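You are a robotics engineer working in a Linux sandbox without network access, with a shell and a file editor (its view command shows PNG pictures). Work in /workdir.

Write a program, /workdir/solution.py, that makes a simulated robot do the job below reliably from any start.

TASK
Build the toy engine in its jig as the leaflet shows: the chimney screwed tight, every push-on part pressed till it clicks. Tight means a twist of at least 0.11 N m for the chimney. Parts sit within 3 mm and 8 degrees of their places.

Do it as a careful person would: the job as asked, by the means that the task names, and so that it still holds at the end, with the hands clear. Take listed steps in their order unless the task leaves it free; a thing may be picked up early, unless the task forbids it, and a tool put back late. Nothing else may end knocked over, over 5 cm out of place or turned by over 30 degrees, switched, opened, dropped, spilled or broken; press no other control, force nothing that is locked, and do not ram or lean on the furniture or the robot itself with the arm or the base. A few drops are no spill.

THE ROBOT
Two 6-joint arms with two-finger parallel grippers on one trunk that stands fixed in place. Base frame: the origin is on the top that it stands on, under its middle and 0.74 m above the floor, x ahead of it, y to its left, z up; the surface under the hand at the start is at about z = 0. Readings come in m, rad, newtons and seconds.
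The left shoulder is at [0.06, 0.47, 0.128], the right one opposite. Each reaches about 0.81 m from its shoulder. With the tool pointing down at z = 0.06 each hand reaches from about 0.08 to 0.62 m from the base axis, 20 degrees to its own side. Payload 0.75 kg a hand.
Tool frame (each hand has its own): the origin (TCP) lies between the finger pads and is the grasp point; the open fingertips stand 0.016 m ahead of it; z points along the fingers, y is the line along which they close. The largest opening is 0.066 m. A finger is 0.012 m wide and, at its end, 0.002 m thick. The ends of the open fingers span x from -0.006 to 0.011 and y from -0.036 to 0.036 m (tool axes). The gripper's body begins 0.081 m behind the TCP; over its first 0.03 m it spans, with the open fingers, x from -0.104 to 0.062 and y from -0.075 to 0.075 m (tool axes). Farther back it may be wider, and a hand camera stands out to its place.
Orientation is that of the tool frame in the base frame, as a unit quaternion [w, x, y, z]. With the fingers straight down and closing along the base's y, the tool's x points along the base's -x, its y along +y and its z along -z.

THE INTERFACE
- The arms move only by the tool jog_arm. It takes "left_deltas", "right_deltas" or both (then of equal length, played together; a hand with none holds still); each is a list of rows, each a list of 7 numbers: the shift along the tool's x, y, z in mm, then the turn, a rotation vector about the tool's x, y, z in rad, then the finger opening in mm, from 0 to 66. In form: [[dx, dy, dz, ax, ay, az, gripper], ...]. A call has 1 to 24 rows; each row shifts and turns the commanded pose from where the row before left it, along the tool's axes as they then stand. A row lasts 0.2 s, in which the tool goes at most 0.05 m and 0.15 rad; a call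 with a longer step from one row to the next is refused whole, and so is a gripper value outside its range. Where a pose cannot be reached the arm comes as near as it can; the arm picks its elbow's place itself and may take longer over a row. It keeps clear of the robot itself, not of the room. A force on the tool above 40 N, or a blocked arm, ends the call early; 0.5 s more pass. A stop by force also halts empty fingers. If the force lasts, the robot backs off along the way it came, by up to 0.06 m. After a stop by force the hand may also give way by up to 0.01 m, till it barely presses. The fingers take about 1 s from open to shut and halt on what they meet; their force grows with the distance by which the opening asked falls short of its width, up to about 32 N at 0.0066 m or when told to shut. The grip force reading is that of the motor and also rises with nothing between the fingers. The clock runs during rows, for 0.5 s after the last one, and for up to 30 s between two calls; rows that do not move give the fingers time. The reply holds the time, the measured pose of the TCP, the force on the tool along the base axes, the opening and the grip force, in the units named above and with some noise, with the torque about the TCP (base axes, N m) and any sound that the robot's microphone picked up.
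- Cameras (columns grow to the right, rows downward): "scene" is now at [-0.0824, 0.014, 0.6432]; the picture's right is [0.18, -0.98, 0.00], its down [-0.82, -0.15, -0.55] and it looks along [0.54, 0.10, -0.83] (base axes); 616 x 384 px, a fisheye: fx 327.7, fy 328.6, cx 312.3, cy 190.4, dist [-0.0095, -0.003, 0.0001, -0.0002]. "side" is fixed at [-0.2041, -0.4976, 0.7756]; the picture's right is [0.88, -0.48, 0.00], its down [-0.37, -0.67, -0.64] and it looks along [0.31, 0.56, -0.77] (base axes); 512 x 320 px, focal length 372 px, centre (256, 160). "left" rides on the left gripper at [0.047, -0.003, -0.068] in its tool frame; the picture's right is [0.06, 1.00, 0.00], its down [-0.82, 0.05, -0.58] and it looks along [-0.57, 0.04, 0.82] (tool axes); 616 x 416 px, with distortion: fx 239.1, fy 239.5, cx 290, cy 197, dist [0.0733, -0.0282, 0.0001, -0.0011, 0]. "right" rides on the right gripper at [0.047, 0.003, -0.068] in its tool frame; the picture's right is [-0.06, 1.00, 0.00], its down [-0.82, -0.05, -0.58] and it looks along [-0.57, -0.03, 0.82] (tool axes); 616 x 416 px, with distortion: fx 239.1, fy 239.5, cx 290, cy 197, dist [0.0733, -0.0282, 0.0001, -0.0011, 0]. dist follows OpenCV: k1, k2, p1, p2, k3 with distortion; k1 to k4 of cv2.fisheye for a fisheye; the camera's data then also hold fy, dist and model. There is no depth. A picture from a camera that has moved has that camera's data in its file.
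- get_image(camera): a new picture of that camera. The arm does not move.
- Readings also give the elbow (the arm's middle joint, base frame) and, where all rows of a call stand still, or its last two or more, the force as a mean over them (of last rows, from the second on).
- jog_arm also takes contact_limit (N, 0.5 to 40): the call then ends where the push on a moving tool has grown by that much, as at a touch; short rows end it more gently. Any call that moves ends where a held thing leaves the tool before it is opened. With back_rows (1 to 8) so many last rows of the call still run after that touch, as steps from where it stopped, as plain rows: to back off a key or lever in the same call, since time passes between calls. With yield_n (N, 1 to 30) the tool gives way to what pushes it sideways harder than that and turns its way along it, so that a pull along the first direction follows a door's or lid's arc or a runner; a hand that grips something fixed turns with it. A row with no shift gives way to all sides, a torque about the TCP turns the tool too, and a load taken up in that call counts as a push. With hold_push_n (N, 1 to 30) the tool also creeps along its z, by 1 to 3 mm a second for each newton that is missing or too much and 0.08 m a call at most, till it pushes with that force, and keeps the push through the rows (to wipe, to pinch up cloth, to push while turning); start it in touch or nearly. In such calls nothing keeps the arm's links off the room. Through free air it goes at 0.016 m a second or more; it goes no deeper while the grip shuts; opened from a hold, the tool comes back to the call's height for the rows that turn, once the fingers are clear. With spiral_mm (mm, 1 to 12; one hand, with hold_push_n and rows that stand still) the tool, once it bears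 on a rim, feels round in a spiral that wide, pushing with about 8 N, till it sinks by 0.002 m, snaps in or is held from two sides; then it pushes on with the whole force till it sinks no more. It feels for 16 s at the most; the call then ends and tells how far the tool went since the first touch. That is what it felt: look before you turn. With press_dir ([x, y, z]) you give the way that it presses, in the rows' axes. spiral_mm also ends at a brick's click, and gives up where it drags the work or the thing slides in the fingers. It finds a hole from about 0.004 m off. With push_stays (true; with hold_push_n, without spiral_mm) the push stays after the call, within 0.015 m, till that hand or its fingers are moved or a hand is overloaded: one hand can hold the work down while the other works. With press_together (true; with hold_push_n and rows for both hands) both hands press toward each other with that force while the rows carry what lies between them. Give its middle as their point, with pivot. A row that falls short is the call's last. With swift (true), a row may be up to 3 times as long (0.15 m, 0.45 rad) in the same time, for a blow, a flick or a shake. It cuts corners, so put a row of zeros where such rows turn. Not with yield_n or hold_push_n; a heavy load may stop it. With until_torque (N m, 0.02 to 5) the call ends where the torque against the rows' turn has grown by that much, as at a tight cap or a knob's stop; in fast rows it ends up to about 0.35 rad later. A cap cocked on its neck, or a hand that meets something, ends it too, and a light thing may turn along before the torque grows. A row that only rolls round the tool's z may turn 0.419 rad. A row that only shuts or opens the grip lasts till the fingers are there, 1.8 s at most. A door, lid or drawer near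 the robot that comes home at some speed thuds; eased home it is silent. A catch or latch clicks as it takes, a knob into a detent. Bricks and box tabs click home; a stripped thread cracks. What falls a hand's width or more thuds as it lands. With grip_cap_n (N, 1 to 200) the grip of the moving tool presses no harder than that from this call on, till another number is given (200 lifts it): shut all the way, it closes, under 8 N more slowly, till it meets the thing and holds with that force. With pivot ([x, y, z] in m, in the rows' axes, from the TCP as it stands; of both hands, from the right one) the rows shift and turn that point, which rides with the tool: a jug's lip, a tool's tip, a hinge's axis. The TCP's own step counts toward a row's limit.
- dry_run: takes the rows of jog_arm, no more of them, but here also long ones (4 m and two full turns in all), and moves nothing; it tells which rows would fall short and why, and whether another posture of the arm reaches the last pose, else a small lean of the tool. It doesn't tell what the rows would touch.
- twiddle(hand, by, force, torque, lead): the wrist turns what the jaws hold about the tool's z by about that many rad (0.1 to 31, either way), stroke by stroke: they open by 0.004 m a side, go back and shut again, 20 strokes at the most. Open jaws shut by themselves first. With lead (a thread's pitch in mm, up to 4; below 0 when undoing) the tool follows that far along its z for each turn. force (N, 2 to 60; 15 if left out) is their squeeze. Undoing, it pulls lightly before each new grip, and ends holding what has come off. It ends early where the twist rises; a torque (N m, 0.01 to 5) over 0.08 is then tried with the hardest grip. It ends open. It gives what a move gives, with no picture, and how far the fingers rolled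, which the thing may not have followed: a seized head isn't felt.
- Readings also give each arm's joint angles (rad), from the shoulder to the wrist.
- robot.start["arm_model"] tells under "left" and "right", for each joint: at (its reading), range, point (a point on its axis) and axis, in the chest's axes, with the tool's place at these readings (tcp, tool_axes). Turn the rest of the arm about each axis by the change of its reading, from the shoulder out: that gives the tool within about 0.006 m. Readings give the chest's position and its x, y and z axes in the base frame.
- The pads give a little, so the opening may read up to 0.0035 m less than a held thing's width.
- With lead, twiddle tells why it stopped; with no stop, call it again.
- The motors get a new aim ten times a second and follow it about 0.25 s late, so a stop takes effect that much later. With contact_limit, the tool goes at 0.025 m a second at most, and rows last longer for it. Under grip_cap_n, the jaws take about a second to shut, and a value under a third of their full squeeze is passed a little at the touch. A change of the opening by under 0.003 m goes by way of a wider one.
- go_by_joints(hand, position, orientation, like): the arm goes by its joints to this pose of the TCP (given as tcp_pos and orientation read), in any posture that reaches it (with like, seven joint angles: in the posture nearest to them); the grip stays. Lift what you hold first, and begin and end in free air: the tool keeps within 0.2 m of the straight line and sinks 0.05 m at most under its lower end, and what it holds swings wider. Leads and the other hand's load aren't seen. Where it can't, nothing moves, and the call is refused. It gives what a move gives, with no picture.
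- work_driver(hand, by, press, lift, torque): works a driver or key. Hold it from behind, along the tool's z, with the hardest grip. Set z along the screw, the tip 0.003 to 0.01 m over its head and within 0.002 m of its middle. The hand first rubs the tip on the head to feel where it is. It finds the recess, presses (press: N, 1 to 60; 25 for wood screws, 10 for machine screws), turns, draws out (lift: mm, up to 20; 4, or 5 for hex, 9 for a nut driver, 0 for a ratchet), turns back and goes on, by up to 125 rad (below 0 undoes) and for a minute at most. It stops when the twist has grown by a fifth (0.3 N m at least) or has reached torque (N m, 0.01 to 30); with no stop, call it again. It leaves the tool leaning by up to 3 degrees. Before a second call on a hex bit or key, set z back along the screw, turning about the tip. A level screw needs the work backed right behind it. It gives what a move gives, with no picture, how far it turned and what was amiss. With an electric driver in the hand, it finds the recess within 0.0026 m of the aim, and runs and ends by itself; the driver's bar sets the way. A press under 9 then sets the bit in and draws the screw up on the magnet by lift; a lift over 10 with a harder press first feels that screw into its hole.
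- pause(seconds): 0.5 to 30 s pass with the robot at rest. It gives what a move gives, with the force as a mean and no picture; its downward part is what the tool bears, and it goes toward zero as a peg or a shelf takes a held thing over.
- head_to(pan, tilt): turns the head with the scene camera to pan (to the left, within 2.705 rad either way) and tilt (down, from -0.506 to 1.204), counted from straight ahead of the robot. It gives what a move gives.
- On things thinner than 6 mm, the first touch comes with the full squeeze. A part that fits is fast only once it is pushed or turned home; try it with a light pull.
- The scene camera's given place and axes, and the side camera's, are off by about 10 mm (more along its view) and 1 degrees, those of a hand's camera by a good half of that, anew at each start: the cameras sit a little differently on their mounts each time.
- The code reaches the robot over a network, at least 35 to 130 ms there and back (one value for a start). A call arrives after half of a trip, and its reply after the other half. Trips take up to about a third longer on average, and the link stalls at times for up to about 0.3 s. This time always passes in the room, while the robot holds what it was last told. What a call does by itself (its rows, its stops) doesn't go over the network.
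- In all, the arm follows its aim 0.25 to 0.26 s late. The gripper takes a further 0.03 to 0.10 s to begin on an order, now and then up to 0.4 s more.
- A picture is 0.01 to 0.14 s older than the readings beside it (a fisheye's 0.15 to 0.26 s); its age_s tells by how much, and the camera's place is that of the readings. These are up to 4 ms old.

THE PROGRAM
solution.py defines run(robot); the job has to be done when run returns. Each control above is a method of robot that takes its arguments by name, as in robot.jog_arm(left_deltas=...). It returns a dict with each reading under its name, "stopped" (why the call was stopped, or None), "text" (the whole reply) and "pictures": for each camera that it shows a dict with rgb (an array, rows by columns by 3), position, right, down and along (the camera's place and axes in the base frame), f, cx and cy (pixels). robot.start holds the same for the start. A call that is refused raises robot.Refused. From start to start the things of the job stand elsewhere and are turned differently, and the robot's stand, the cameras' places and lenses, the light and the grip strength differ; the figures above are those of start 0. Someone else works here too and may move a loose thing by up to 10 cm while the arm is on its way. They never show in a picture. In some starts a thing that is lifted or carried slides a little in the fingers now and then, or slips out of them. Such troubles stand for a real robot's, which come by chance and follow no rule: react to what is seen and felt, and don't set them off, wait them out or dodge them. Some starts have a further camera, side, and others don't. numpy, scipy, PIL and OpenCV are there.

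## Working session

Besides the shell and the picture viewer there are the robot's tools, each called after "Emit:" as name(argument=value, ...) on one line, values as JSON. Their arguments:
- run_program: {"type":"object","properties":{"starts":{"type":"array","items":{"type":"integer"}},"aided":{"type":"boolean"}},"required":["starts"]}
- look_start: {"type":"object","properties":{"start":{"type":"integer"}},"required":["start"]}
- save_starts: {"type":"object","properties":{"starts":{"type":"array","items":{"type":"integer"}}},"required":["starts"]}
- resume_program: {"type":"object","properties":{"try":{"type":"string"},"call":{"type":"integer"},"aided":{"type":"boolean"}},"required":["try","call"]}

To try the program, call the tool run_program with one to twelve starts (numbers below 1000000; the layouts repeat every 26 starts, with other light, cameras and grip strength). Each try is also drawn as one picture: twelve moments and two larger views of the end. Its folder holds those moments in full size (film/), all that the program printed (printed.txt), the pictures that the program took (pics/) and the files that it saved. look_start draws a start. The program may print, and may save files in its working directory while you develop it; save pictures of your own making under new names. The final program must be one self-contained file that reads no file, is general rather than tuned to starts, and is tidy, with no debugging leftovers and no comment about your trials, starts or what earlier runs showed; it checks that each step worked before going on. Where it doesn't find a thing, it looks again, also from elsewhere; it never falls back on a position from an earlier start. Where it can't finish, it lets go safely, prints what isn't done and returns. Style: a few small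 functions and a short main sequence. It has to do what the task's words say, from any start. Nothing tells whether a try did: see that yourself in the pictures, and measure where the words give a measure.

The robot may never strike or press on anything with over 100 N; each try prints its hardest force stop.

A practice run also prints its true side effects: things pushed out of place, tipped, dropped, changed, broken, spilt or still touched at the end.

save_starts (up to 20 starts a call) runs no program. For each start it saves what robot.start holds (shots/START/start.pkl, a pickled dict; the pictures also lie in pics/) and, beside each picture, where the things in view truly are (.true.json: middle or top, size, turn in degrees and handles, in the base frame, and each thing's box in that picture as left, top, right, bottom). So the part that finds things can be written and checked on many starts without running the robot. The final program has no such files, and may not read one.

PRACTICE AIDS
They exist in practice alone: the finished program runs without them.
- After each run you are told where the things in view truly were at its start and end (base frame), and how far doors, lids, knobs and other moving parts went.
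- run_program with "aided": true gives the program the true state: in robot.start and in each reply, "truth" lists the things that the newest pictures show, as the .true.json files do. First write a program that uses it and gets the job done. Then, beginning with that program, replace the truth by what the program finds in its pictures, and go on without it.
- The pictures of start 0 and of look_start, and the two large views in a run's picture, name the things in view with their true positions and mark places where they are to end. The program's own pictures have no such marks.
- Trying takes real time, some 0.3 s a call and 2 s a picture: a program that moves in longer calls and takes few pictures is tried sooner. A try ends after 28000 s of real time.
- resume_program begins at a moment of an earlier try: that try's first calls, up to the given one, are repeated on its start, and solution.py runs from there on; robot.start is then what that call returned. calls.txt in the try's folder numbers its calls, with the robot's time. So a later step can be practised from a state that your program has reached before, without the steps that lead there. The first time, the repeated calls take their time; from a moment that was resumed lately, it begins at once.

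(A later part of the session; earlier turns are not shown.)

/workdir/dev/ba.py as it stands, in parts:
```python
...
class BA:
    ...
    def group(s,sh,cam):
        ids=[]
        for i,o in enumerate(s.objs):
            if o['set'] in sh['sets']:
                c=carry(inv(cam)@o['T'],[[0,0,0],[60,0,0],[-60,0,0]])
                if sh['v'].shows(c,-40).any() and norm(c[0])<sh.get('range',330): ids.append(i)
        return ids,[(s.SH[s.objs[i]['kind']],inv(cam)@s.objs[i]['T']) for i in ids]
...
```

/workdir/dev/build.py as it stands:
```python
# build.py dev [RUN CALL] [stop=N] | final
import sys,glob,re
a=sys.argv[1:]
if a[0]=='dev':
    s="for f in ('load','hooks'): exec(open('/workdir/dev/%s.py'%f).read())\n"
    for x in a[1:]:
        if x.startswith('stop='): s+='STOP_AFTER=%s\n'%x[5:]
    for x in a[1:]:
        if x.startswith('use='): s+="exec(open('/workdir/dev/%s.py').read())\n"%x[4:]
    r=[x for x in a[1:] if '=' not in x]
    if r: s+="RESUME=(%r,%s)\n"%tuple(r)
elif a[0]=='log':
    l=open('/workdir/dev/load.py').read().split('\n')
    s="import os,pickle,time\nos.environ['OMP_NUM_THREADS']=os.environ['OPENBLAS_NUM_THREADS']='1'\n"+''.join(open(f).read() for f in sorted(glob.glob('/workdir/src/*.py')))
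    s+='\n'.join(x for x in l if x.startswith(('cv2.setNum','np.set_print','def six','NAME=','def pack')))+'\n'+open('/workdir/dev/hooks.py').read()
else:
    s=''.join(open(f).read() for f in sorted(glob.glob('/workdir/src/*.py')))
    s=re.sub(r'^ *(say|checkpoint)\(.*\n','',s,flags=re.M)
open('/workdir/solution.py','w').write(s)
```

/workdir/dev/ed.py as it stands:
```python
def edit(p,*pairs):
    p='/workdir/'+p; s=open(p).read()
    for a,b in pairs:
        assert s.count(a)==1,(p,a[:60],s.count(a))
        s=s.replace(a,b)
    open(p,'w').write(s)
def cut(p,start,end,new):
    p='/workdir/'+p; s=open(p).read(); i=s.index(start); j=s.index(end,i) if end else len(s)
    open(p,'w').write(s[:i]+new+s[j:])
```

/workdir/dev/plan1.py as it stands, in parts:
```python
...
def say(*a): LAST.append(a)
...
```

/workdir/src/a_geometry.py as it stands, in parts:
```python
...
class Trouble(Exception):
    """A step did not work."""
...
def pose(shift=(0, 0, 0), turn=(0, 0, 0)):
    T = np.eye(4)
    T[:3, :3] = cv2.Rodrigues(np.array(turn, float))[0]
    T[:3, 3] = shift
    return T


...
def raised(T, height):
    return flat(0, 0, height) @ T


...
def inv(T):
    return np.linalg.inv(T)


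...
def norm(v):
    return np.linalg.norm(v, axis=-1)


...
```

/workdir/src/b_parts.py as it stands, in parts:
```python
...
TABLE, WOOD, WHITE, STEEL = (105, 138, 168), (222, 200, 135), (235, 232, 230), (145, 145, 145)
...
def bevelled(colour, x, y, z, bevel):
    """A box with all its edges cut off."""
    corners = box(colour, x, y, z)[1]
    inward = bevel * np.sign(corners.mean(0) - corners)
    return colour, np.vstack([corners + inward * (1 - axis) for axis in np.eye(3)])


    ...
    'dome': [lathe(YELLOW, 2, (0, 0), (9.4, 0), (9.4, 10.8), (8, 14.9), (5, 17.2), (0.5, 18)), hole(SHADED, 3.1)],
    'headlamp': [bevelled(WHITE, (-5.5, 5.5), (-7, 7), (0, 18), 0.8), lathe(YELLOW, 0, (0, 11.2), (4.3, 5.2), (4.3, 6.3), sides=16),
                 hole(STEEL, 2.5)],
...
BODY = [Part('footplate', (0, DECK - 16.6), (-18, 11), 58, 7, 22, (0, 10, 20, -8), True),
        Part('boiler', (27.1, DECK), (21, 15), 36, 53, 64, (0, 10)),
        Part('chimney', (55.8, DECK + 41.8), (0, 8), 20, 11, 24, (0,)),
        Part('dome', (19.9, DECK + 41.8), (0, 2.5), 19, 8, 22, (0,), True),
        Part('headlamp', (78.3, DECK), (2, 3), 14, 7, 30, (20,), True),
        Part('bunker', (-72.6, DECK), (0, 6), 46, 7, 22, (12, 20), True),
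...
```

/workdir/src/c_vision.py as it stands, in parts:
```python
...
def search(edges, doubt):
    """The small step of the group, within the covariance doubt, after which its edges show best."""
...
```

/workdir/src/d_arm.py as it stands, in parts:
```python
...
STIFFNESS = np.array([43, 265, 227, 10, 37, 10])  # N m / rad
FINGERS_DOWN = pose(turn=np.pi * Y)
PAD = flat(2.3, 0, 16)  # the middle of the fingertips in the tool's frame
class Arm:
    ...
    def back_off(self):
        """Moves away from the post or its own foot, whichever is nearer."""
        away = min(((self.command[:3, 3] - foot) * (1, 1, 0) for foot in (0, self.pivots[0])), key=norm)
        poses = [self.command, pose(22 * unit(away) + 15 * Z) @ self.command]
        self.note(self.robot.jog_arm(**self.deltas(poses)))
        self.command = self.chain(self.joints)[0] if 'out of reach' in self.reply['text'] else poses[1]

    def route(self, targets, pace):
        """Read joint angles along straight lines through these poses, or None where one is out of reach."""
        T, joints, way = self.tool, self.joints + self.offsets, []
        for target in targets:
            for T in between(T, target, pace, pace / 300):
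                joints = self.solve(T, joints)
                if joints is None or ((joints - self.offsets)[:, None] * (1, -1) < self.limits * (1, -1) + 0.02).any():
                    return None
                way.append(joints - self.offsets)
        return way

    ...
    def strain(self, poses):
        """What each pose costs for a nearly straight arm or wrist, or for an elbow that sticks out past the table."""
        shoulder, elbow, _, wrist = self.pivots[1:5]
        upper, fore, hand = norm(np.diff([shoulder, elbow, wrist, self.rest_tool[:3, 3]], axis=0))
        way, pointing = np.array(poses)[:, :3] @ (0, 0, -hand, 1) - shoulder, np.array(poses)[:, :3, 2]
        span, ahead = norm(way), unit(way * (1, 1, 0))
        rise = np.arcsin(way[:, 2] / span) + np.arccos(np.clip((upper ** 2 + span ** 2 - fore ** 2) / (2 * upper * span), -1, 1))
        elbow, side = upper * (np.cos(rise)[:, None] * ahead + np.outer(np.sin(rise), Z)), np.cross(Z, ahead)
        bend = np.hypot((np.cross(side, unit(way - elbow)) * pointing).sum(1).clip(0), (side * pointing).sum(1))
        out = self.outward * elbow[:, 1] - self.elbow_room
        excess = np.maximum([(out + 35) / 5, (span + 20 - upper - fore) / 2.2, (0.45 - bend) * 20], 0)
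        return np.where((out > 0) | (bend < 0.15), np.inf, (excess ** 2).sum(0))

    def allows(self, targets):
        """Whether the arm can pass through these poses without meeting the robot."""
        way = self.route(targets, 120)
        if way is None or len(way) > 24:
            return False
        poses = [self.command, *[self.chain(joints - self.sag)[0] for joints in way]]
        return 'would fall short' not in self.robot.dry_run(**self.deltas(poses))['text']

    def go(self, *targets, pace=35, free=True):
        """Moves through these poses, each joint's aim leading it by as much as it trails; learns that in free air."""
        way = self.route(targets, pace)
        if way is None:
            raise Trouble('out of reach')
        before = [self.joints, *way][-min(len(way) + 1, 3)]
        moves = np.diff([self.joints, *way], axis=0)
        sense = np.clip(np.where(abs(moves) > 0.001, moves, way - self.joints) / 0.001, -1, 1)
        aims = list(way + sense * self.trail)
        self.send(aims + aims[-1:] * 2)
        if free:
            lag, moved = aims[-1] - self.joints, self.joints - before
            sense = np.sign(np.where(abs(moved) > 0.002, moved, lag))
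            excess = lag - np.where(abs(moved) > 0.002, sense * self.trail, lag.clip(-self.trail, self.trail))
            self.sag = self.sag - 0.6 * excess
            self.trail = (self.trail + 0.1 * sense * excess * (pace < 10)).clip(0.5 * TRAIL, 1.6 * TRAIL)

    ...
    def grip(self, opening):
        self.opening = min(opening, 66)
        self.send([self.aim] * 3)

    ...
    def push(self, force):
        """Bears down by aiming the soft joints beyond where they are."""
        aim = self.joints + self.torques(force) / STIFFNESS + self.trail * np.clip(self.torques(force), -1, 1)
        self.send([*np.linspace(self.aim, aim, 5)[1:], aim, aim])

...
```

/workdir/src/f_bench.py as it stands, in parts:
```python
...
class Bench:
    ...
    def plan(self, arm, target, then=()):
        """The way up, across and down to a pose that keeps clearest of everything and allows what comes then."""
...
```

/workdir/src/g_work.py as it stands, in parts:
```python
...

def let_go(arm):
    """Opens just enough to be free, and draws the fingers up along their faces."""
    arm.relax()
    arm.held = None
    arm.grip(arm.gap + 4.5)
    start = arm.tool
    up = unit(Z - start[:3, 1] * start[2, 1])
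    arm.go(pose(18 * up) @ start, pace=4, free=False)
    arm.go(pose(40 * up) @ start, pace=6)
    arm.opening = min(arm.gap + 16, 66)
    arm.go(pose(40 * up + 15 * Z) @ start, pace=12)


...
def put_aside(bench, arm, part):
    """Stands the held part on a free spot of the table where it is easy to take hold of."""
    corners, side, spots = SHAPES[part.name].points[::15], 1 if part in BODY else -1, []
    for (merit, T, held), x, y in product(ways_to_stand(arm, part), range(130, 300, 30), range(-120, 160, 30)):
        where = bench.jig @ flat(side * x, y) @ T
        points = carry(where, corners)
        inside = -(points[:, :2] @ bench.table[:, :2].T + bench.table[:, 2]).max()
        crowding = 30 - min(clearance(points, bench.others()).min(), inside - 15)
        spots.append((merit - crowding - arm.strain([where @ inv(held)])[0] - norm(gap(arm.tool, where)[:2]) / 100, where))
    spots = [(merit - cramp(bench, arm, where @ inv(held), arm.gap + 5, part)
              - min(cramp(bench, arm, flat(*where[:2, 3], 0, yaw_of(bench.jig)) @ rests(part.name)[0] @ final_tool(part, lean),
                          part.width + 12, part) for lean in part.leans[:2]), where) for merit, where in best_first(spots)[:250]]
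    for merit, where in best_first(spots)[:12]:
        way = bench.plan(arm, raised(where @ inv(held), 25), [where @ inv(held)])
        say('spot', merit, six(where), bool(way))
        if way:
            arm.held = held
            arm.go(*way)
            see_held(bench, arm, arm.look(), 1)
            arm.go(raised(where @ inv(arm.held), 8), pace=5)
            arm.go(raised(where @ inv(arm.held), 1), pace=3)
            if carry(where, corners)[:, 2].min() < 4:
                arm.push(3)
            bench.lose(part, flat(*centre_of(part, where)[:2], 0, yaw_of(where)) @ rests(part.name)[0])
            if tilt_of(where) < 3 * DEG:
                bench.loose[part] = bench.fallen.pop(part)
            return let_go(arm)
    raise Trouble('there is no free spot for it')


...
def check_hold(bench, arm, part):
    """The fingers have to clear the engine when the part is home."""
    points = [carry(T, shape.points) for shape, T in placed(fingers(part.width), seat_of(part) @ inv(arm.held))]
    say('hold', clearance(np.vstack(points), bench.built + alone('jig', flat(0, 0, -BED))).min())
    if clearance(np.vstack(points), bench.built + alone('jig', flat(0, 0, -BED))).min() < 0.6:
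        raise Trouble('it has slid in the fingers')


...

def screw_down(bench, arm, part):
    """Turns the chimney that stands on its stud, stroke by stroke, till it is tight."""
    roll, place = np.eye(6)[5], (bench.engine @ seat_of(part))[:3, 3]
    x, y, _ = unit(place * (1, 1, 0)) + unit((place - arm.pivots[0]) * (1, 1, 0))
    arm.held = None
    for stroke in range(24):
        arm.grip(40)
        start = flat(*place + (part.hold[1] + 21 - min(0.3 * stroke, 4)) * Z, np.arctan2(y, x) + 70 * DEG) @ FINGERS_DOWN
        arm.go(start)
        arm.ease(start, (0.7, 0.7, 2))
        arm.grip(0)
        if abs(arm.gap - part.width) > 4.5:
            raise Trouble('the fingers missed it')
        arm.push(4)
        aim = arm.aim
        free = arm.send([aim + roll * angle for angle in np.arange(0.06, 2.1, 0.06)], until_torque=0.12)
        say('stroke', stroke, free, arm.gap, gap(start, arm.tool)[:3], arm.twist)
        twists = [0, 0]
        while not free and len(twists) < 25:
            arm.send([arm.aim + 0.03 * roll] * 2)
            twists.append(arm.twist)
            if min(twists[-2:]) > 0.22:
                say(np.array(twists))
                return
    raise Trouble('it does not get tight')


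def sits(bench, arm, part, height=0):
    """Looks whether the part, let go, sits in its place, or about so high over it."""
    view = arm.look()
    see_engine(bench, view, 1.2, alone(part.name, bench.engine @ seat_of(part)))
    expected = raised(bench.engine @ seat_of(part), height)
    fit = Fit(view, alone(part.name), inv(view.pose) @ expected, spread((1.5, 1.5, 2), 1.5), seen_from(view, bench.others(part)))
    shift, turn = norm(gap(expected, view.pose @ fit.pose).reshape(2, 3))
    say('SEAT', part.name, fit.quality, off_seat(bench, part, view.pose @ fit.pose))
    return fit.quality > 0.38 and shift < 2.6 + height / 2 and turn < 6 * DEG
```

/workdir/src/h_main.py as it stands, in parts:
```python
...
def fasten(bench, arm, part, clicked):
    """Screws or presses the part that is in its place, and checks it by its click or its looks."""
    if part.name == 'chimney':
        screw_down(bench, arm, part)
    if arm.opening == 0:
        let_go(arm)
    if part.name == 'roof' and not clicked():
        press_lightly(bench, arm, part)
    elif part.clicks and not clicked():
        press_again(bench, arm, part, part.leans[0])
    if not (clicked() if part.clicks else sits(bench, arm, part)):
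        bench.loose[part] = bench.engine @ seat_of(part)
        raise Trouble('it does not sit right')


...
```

```bash
cd /workdir && python - <<'E'
import glob,re
for name in('chassis','footplate','boiler','motor'):
  print(name)
  for f in sorted(glob.glob('runs/03[346]_*/log.txt')+glob.glob('runs/04[14]_*/log.txt')):
    s=open(f).read(); m=re.search(r'CHECKPOINT before %s(.*?)(CHECKPOINT|END|$)'%name,s,re.S)
    if not m: continue
    o=[]; g=None
    for l in m.group(1).split('\n'):
        if '] grasp' in l and not l.endswith('None'): g=re.findall(r'-?\d+\.\d*',l.split('[')[2]); 
        if '] gripped' in l: o.append('| x%s lean%s,%s:'%(g[0],g[3],g[4]))
        if '] held' in l:
            v=[float(x) for x in re.findall(r'-?\d+\.\d*',l.split('[')[-1])]
            if abs(v[4])>1.5 or abs(v[2])>2: o.append('(%.0f,%.0f,%.0f°)'%(v[0],v[2],v[4]))
        if 'left the tool' in l and 'TROUBLE' in l: o.append('LOST')
    if name in('chassis','footplate') or any(x[0]!='|' for x in o): print('  ',f[5:17],*o)
E
```

```text
chassis
   033_start0/l | x-2.3 lean-180.,0.: | x2.3 lean0.,180.:
   033_start1/l | x2.3 lean0.,180.: LOST
   033_start4/l | x-6.36 lean178.46,-0.: (1,-2,10°) (-0,1,2°)
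   033_start5/l
   034_start27/ | x2.3 lean0.,-0.:
   034_start28/ | x5.04 lean0.,10.: (2,-0,-10°) (1,-0,-8°)
   034_start29/ | x-0.51 lean0.,-10.:
   034_start30/ | x5.04 lean0.,10.: (1,0,-11°) (-6,-2,-7°)
   034_start31/ | x5.04 lean0.,10.:
   034_start32/ | x2.3 lean0.,-0.:
   034_start33/ | x2.3 lean0.,-0.:
   034_start34/ | x5.04 lean0.,10.:
   034_start35/ | x2.3 lean0.,-0.:
   034_start36/ | x5.04 lean0.,10.: (1,-0,-9°) (0,-1,-6°)
   034_start37/ | x2.3 lean0.,-0.:
   036_start102 | x-0.96 lean0.,10.:
   036_start80/ | x-0.96 lean0.,10.: (2,1,-10°) (2,1,-10°)
   036_start84/ | x-3.7 lean0.,-0.: LOST | x-3.7 lean0.,-0.:
   036_start87/ | x-3.7 lean0.,-0.:
   036_start91/ | x-3.7 lean0.,-0.:
   036_start97/ | x-3.7 lean0.,-0.:
   041_start2/l | x-0.96 lean0.,10.: (1,1,-11°) (1,0,-11°)
   041_start24/ | x-0.96 lean0.,10.:
   044_start118 | x1.63 lean0.,20.: (2,1,-14°) (2,2,-5°) (2,0,-15°) | x-3.7 lean0.,-0.:
   044_start119 | x-0.96 lean0.,10.:
   044_start121 | x3.54 lean0.,28.:
   044_start122 | x-3.7 lean0.,-0.:
   044_start124 | x-3.7 lean0.,-0.:
   044_start128 | x-0.96 lean0.,10.:
footplate
   033_start0/l | x-20.3 lean-180.,0.:
   034_start27/ | x-20.3 lean0.,-0.:
   034_start28/ | x-20.3 lean0.,-0.:
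   034_start29/ | x-20.3 lean0.,-0.: (0,1,-2°)
   034_start31/ | x-20.3 lean0.,-0.:
   034_start33/ | x-20.3 lean0.,-0.: (-0,3,-1°)
   034_start34/ | x-20.3 lean0.,-0.:
   034_start35/ | x-20.3 lean0.,-0.:
   034_start36/ | x-20.3 lean0.,-0.: (0,1,-2°)
   034_start37/ | x-20.3 lean0.,-0.:
   036_start102
   036_start80/ | x-20.3 lean0.,-0.:
   036_start84/ | x-20.3 lean0.,-0.: (-1,-3,4°) (1,1,-2°)
   036_start87/ | x-20.3 lean0.,-0.:
   036_start91/ | x-20.3 lean0.,-0.:
   036_start97/ | x-17.49 lean15.69,0.:
   041_start2/l | x-20.3 lean0.,-0.:
   041_start24/ | x-20.3 lean0.,-0.: (-2,-1,6°) (-3,-3,9°)
   044_start118 | x-20.3 lean0.,-0.:
   044_start119 | x-20.3 lean0.,-0.:
   044_start121 | x-20.3 lean0.,-0.:
   044_start122 | x-17.49 lean15.69,0.: (-1,-4,4°)
   044_start124 | x-17.49 lean15.69,0.:
   044_start128 | x-20.3 lean0.,-0.: (-2,-1,6°) (-3,-3,8°)
boiler
   034_start27/ | x18.7 lean0.,-0.: LOST
   034_start37/ | x18.7 lean0.,-0.: (-1,2,0°)
   036_start91/ | x18.7 lean0.,-0.: (-1,1,2°)
   044_start118 | x18.7 lean0.,-0.: LOST | x5.91 lean-0.,46.:
motor
```

```bash
cd /workdir && python - <<'E'
exec(open('dev/ed.py').read())
edit('src/b_parts.py',("bevelled(WHITE, (-5.5, 5.5), (-7, 7), (0, 18), 0.8)","bevelled(WHITE, (-5.4, 5.4), (-7.2, 7.2), (0, 18), 0.4)"))
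edit('src/d_arm.py',
("(0.45 - bend) * 20]","(0.45 - bend) * 15]"),("(bend < 0.15)","(bend < 0.07)"),
("""    def route(self, targets, pace):
        \"\"\"Read joint angles along straight lines through these poses, or None where one is out of reach.\"\"\"
        T, joints, way = self.tool, self.joints + self.offsets, []
""","""    def route(self, targets, pace, margin=0):
        \"\"\"Read joint angles along straight lines through these poses, or None where one is out of reach.\"\"\"
        T, joints, way = self.tool, self.joints + self.offsets, []
        bounds = np.minimum(self.limits.T * [[1], [-1]] + margin, [self.joints, -self.joints])
"""),
("((joints - self.offsets)[:, None] * (1, -1) < self.limits * (1, -1) + 0.02).any()","(np.outer((1, -1), joints - self.offsets) < bounds).any()"),
("way = self.route(targets, 120)","way = self.route(targets, 120, MARGINS)"),
("""        if way is None:
            raise Trouble('out of reach')
""","""        if way is None:
            self.back_off()
            raise Trouble('out of reach')
"""),
("FINGERS_DOWN = pose(","MARGINS = np.array([0.1, 0.03, 0.03, 0.4, 0.1, 0.1])  # how far planned ways keep each joint from its stops (rad)\nFINGERS_DOWN = pose("))
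edit('src/g_work.py',
("""def let_go(arm):
    \"\"\"Opens just enough to be free, and draws the fingers up along their faces.\"\"\"
""","""def let_go(arm, wider=4.5):
    \"\"\"Opens by so many mm, and draws the fingers up along their faces.\"\"\"
"""),
("arm.grip(arm.gap + 4.5)","arm.grip(arm.gap + wider)"),
("bench.plan(arm, raised(where @ inv(held), 25), [where @ inv(held)])","bench.plan(arm, raised(where @ inv(held), 25), [where @ inv(held), raised(where @ inv(held), 55)])"),
(".min() < 0.6:",".min() < 0.2:"),
("""            if min(twists[-2:]) > 0.22:
                say(np.array(twists))
                return
""","""            if min(twists[-2:]) > enough:
                say(np.array(twists))
                arm.push(8)
                return let_go(arm, 14)
        enough = enough if free else max(enough - 0.03, 0.16)
"""),
("""    arm.held = None
    for stroke""","""    arm.held, enough = None, 0.22
    for stroke"""),
("shift < 2.6 + height / 2","shift < 2.6 + 2 * height"))
edit('src/h_main.py',
("checks it by its click or its looks","checks it by its twist, its click or its looks"),
("""        screw_down(bench, arm, part)
    if arm.opening == 0:
        let_go(arm)
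""","""        return screw_down(bench, arm, part)
    if arm.opening == 0:
        let_go(arm, 11 if part in BODY else 4.5)
"""))
E
grep -h "SEAT" runs/03[346]_*/log.txt runs/04[14]_*/log.txt | awk '{n=$3; if(n=="geared"){n="wheelset";$3="";$0=$0}; print}' | python -c "
import sys,re,collections,numpy as np
np.set_printoptions(precision=2,suppress=True,linewidth=200)
D=collections.defaultdict(list)
for l in sys.stdin:
    n=l.split()[2]; D[n].append([float(x) for x in re.findall(r'-?\d+\.\d*',l)])
for n,v in D.items():
    v=np.array(v); print(n,len(v),'qmin',v[:,0].min(),'mean',v[:,1:].mean(0),'maxshift',np.linalg.norm(v[:,1:4],axis=1).max().round(2))
"; cat dev/plan1.py
```

```text
chassis 26 qmin 0.5 mean [-0.34 -0.35  0.19 -0.01 -0.1  -0.03] maxshift 1.15
wheelset 69 qmin 0.7 mean [-0.27 -0.78 -0.11 -0.09 -0.02  0.16] maxshift 1.6
motor 23 qmin 0.6 mean [-0.34 -0.48  0.36  0.04 -0.08  0.04] maxshift 1.48
weight 22 qmin 0.65 mean [-0.21 -0.13  0.13  0.04 -0.02  0.09] maxshift 1.06
cell 16 qmin 0.66 mean [ 0.18 -0.06  1.01  0.02 -0.15 -0.03] maxshift 1.8
footplate 15 qmin 0.72 mean [-0.29 -0.3  -0.34  0.11 -0.53  0.  ] maxshift 1.73
boiler 18 qmin 0.62 mean [-0.04 -0.06  0.45 -0.19  0.51 -0.04] maxshift 1.32
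chimney 12 qmin 0.65 mean [-0.62  0.67  0.53 -0.33 -0.32  0.  ] maxshift 6.66
dome 6 qmin 0.65 mean [ 0.11 -0.01  0.67 -0.06 -0.17  0.  ] maxshift 0.9
headlamp 6 qmin 0.64 mean [ 0.21 -0.06  0.12  0.04 -0.   -0.03] maxshift 0.55
bunker 6 qmin 0.71 mean [ 0.3   0.04  0.68 -0.09 -0.54  0.06] maxshift 1.25
cab 6 qmin 0.6 mean [-0.57 -0.23 -0.44 -0.25 -0.04  0.07] maxshift 1.19
roof 6 qmin 0.7 mean [-0.21 -0.1   1.35  0.02  0.42  0.06] maxshift 2.59
exec(open('/workdir/dev/mk.py').read())
see_held=lambda *a: None
LAST=[]
def say(*a): LAST.append(a)
for k in map(int,sys.argv[1].split(',')):
    b=bench_for(k); o=[]; t=time.time()
    for p in list(b.todo):
        idle,a=sorted(b.arms,key=lambda arm:(arm.pivots[0]@b.jig[:3,0])*(1 if p in BODY else -1))
        try:
            for i in range(3):
                g=hover_over(b,a,p); m=LAST[-1][1]; a.go(g.part@g.tool); a.gap=g.width; a.opening=0; a.held=inv(g.tool); del b.loose[p]; a.go(raised(a.tool,30))
                if m<15: o.append('%s %s%d l%d'%(p.name[:5],'F' if g.final else 'x',m,tilt_of(g.part@g.tool@FINGERS_DOWN)/DEG))
                if g.final: break
                put_aside(b,a,p); o.append('>(%d,%d) %d'%(*b.loose[p][:2,3],LAST[-1][1]))
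            b.travel(a,over_seat(b,a,p,p.hover+8,y=42*np.sign(b.jig[:2,1]@b.jig[:2,3]))); a.go(over_seat(b,a,p,0)); let_go(a)
        except Trouble as e: o.append('%s FAIL %s'%(p.name,e)); a.held=None; b.loose.pop(p,0)
        b.built+=alone(p.name,seat_of(p)); b.todo.remove(p)
    print(k,'%ds'%(time.time()-t),'; '.join(o),flush=True)
```

```bash
cd /workdir && python - <<'E'
exec(open('dev/ed.py').read())
edit('src/d_arm.py',("""        bounds = np.minimum(self.limits.T * [[1], [-1]] + margin, [self.joints, -self.joints])
""","""        stops = self.limits.T * [[1], [-1]]
        bounds = (np.outer((1, -1), self.joints) - 0.15).clip(stops, stops + margin)
"""))
E
cat dev/mk.py; (timeout 560 python dev/plan1.py 0,1,2,3,4,5,6,7,8,9,10,11,12 > /tmp/o1 2>&1 & timeout 560 python dev/plan1.py 13,14,15,17,18,19,20,21,22,23,24,25,16 > /tmp/o2 2>&1; wait); cat /tmp/o1 /tmp/o2 | cut -c1-420
```

```text
exec(open('/workdir/dev/lay.py').read().split("if __name__")[0])
class NoRobot:
    def __init__(s,k): s.start=pickle.load(open('/workdir/shots/%d/start.pkl'%k,'rb'))
    def dry_run(s,**k): return {'text':''}
def put(a,T): a.joints=a.route([T],100)[-1]; a.command=T; a.sag=0*a.sag
def bench_for(k):
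    b=Bench(NoRobot(k)); T=layout(k); G=T['geared wheelset']; rack=flat(*G[:2,3],0,yaw_of(G)); b.jig=rack@flat(240,25); b.engine=raised(b.jig,BED)
    b.fixtures+=alone('jig',b.jig)+alone('rack',rack)+(alone('leaflet',T['leaflet']) if 'leaflet' in T else [])
    b.table=ConvexHull(carry(b.jig,[(x,y,0) for x in (-620,900) for y in (-215,470)])[:,:2]).equations
    for p in WORKS+BODY: b.loose[p]=rack@flat(SLOTS[p],0,RACK) if p in SLOTS else T[p.name]
    for a in b.arms:
        a.elbow_room=max(carry(b.jig,[(-620,0,0),(900,0,0)])[:,1]*a.outward)-470-85
        put(a,flat(250,440*a.outward,140,-90*DEG*a.outward)@FINGERS_DOWN)
        def go(*t,a=a,**k):
            w=a.route(t,35)
            if w is None: raise Trouble('oor')
            a.joints=w[-1]; a.command=t[-1]
        a.go=go; a.send=lambda *x,**k: True; a.look=lambda: None
    return b
0 33s cell F0 l25
1 32s 
2 30s boile F10 l10
3 29s 
4 34s chass F12 l19; cab x-2 l14; >(135,-260) 7
5 30s 
6 35s headl x-2 l14; >(165,-230) 7
7 31s 
8 34s 
9 35s 
10 35s 
11 40s headl F4 l19
12 40s 
13 33s 
14 33s 
15 30s 
17 32s chass F13 l27
18 31s 
19 31s 
20 31s 
21 35s headl x0 l0; >(195,-260) 7
22 34s 
23 35s 
24 39s chass F4 l10; cell x-5 l29; >(175,250) 7
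25 39s 
16 50s chass F-4 l0; motor x0 l0; >(-64,-160) 7; cell x-5 l30; >(25,-250) 7
```

```bash
cd /workdir && wc -l src/*.py && python dev/build.py log && ls runs | tail -8
```

```text
  187 src/a_geometry.py
  189 src/b_parts.py
  349 src/c_vision.py
  194 src/d_arm.py
   69 src/e_calibration.py
  242 src/f_bench.py
  364 src/g_work.py
  116 src/h_main.py
 1710 total
042_start9
043_start11
044_start118
044_start119
044_start121
044_start122
044_start124
044_start128
```

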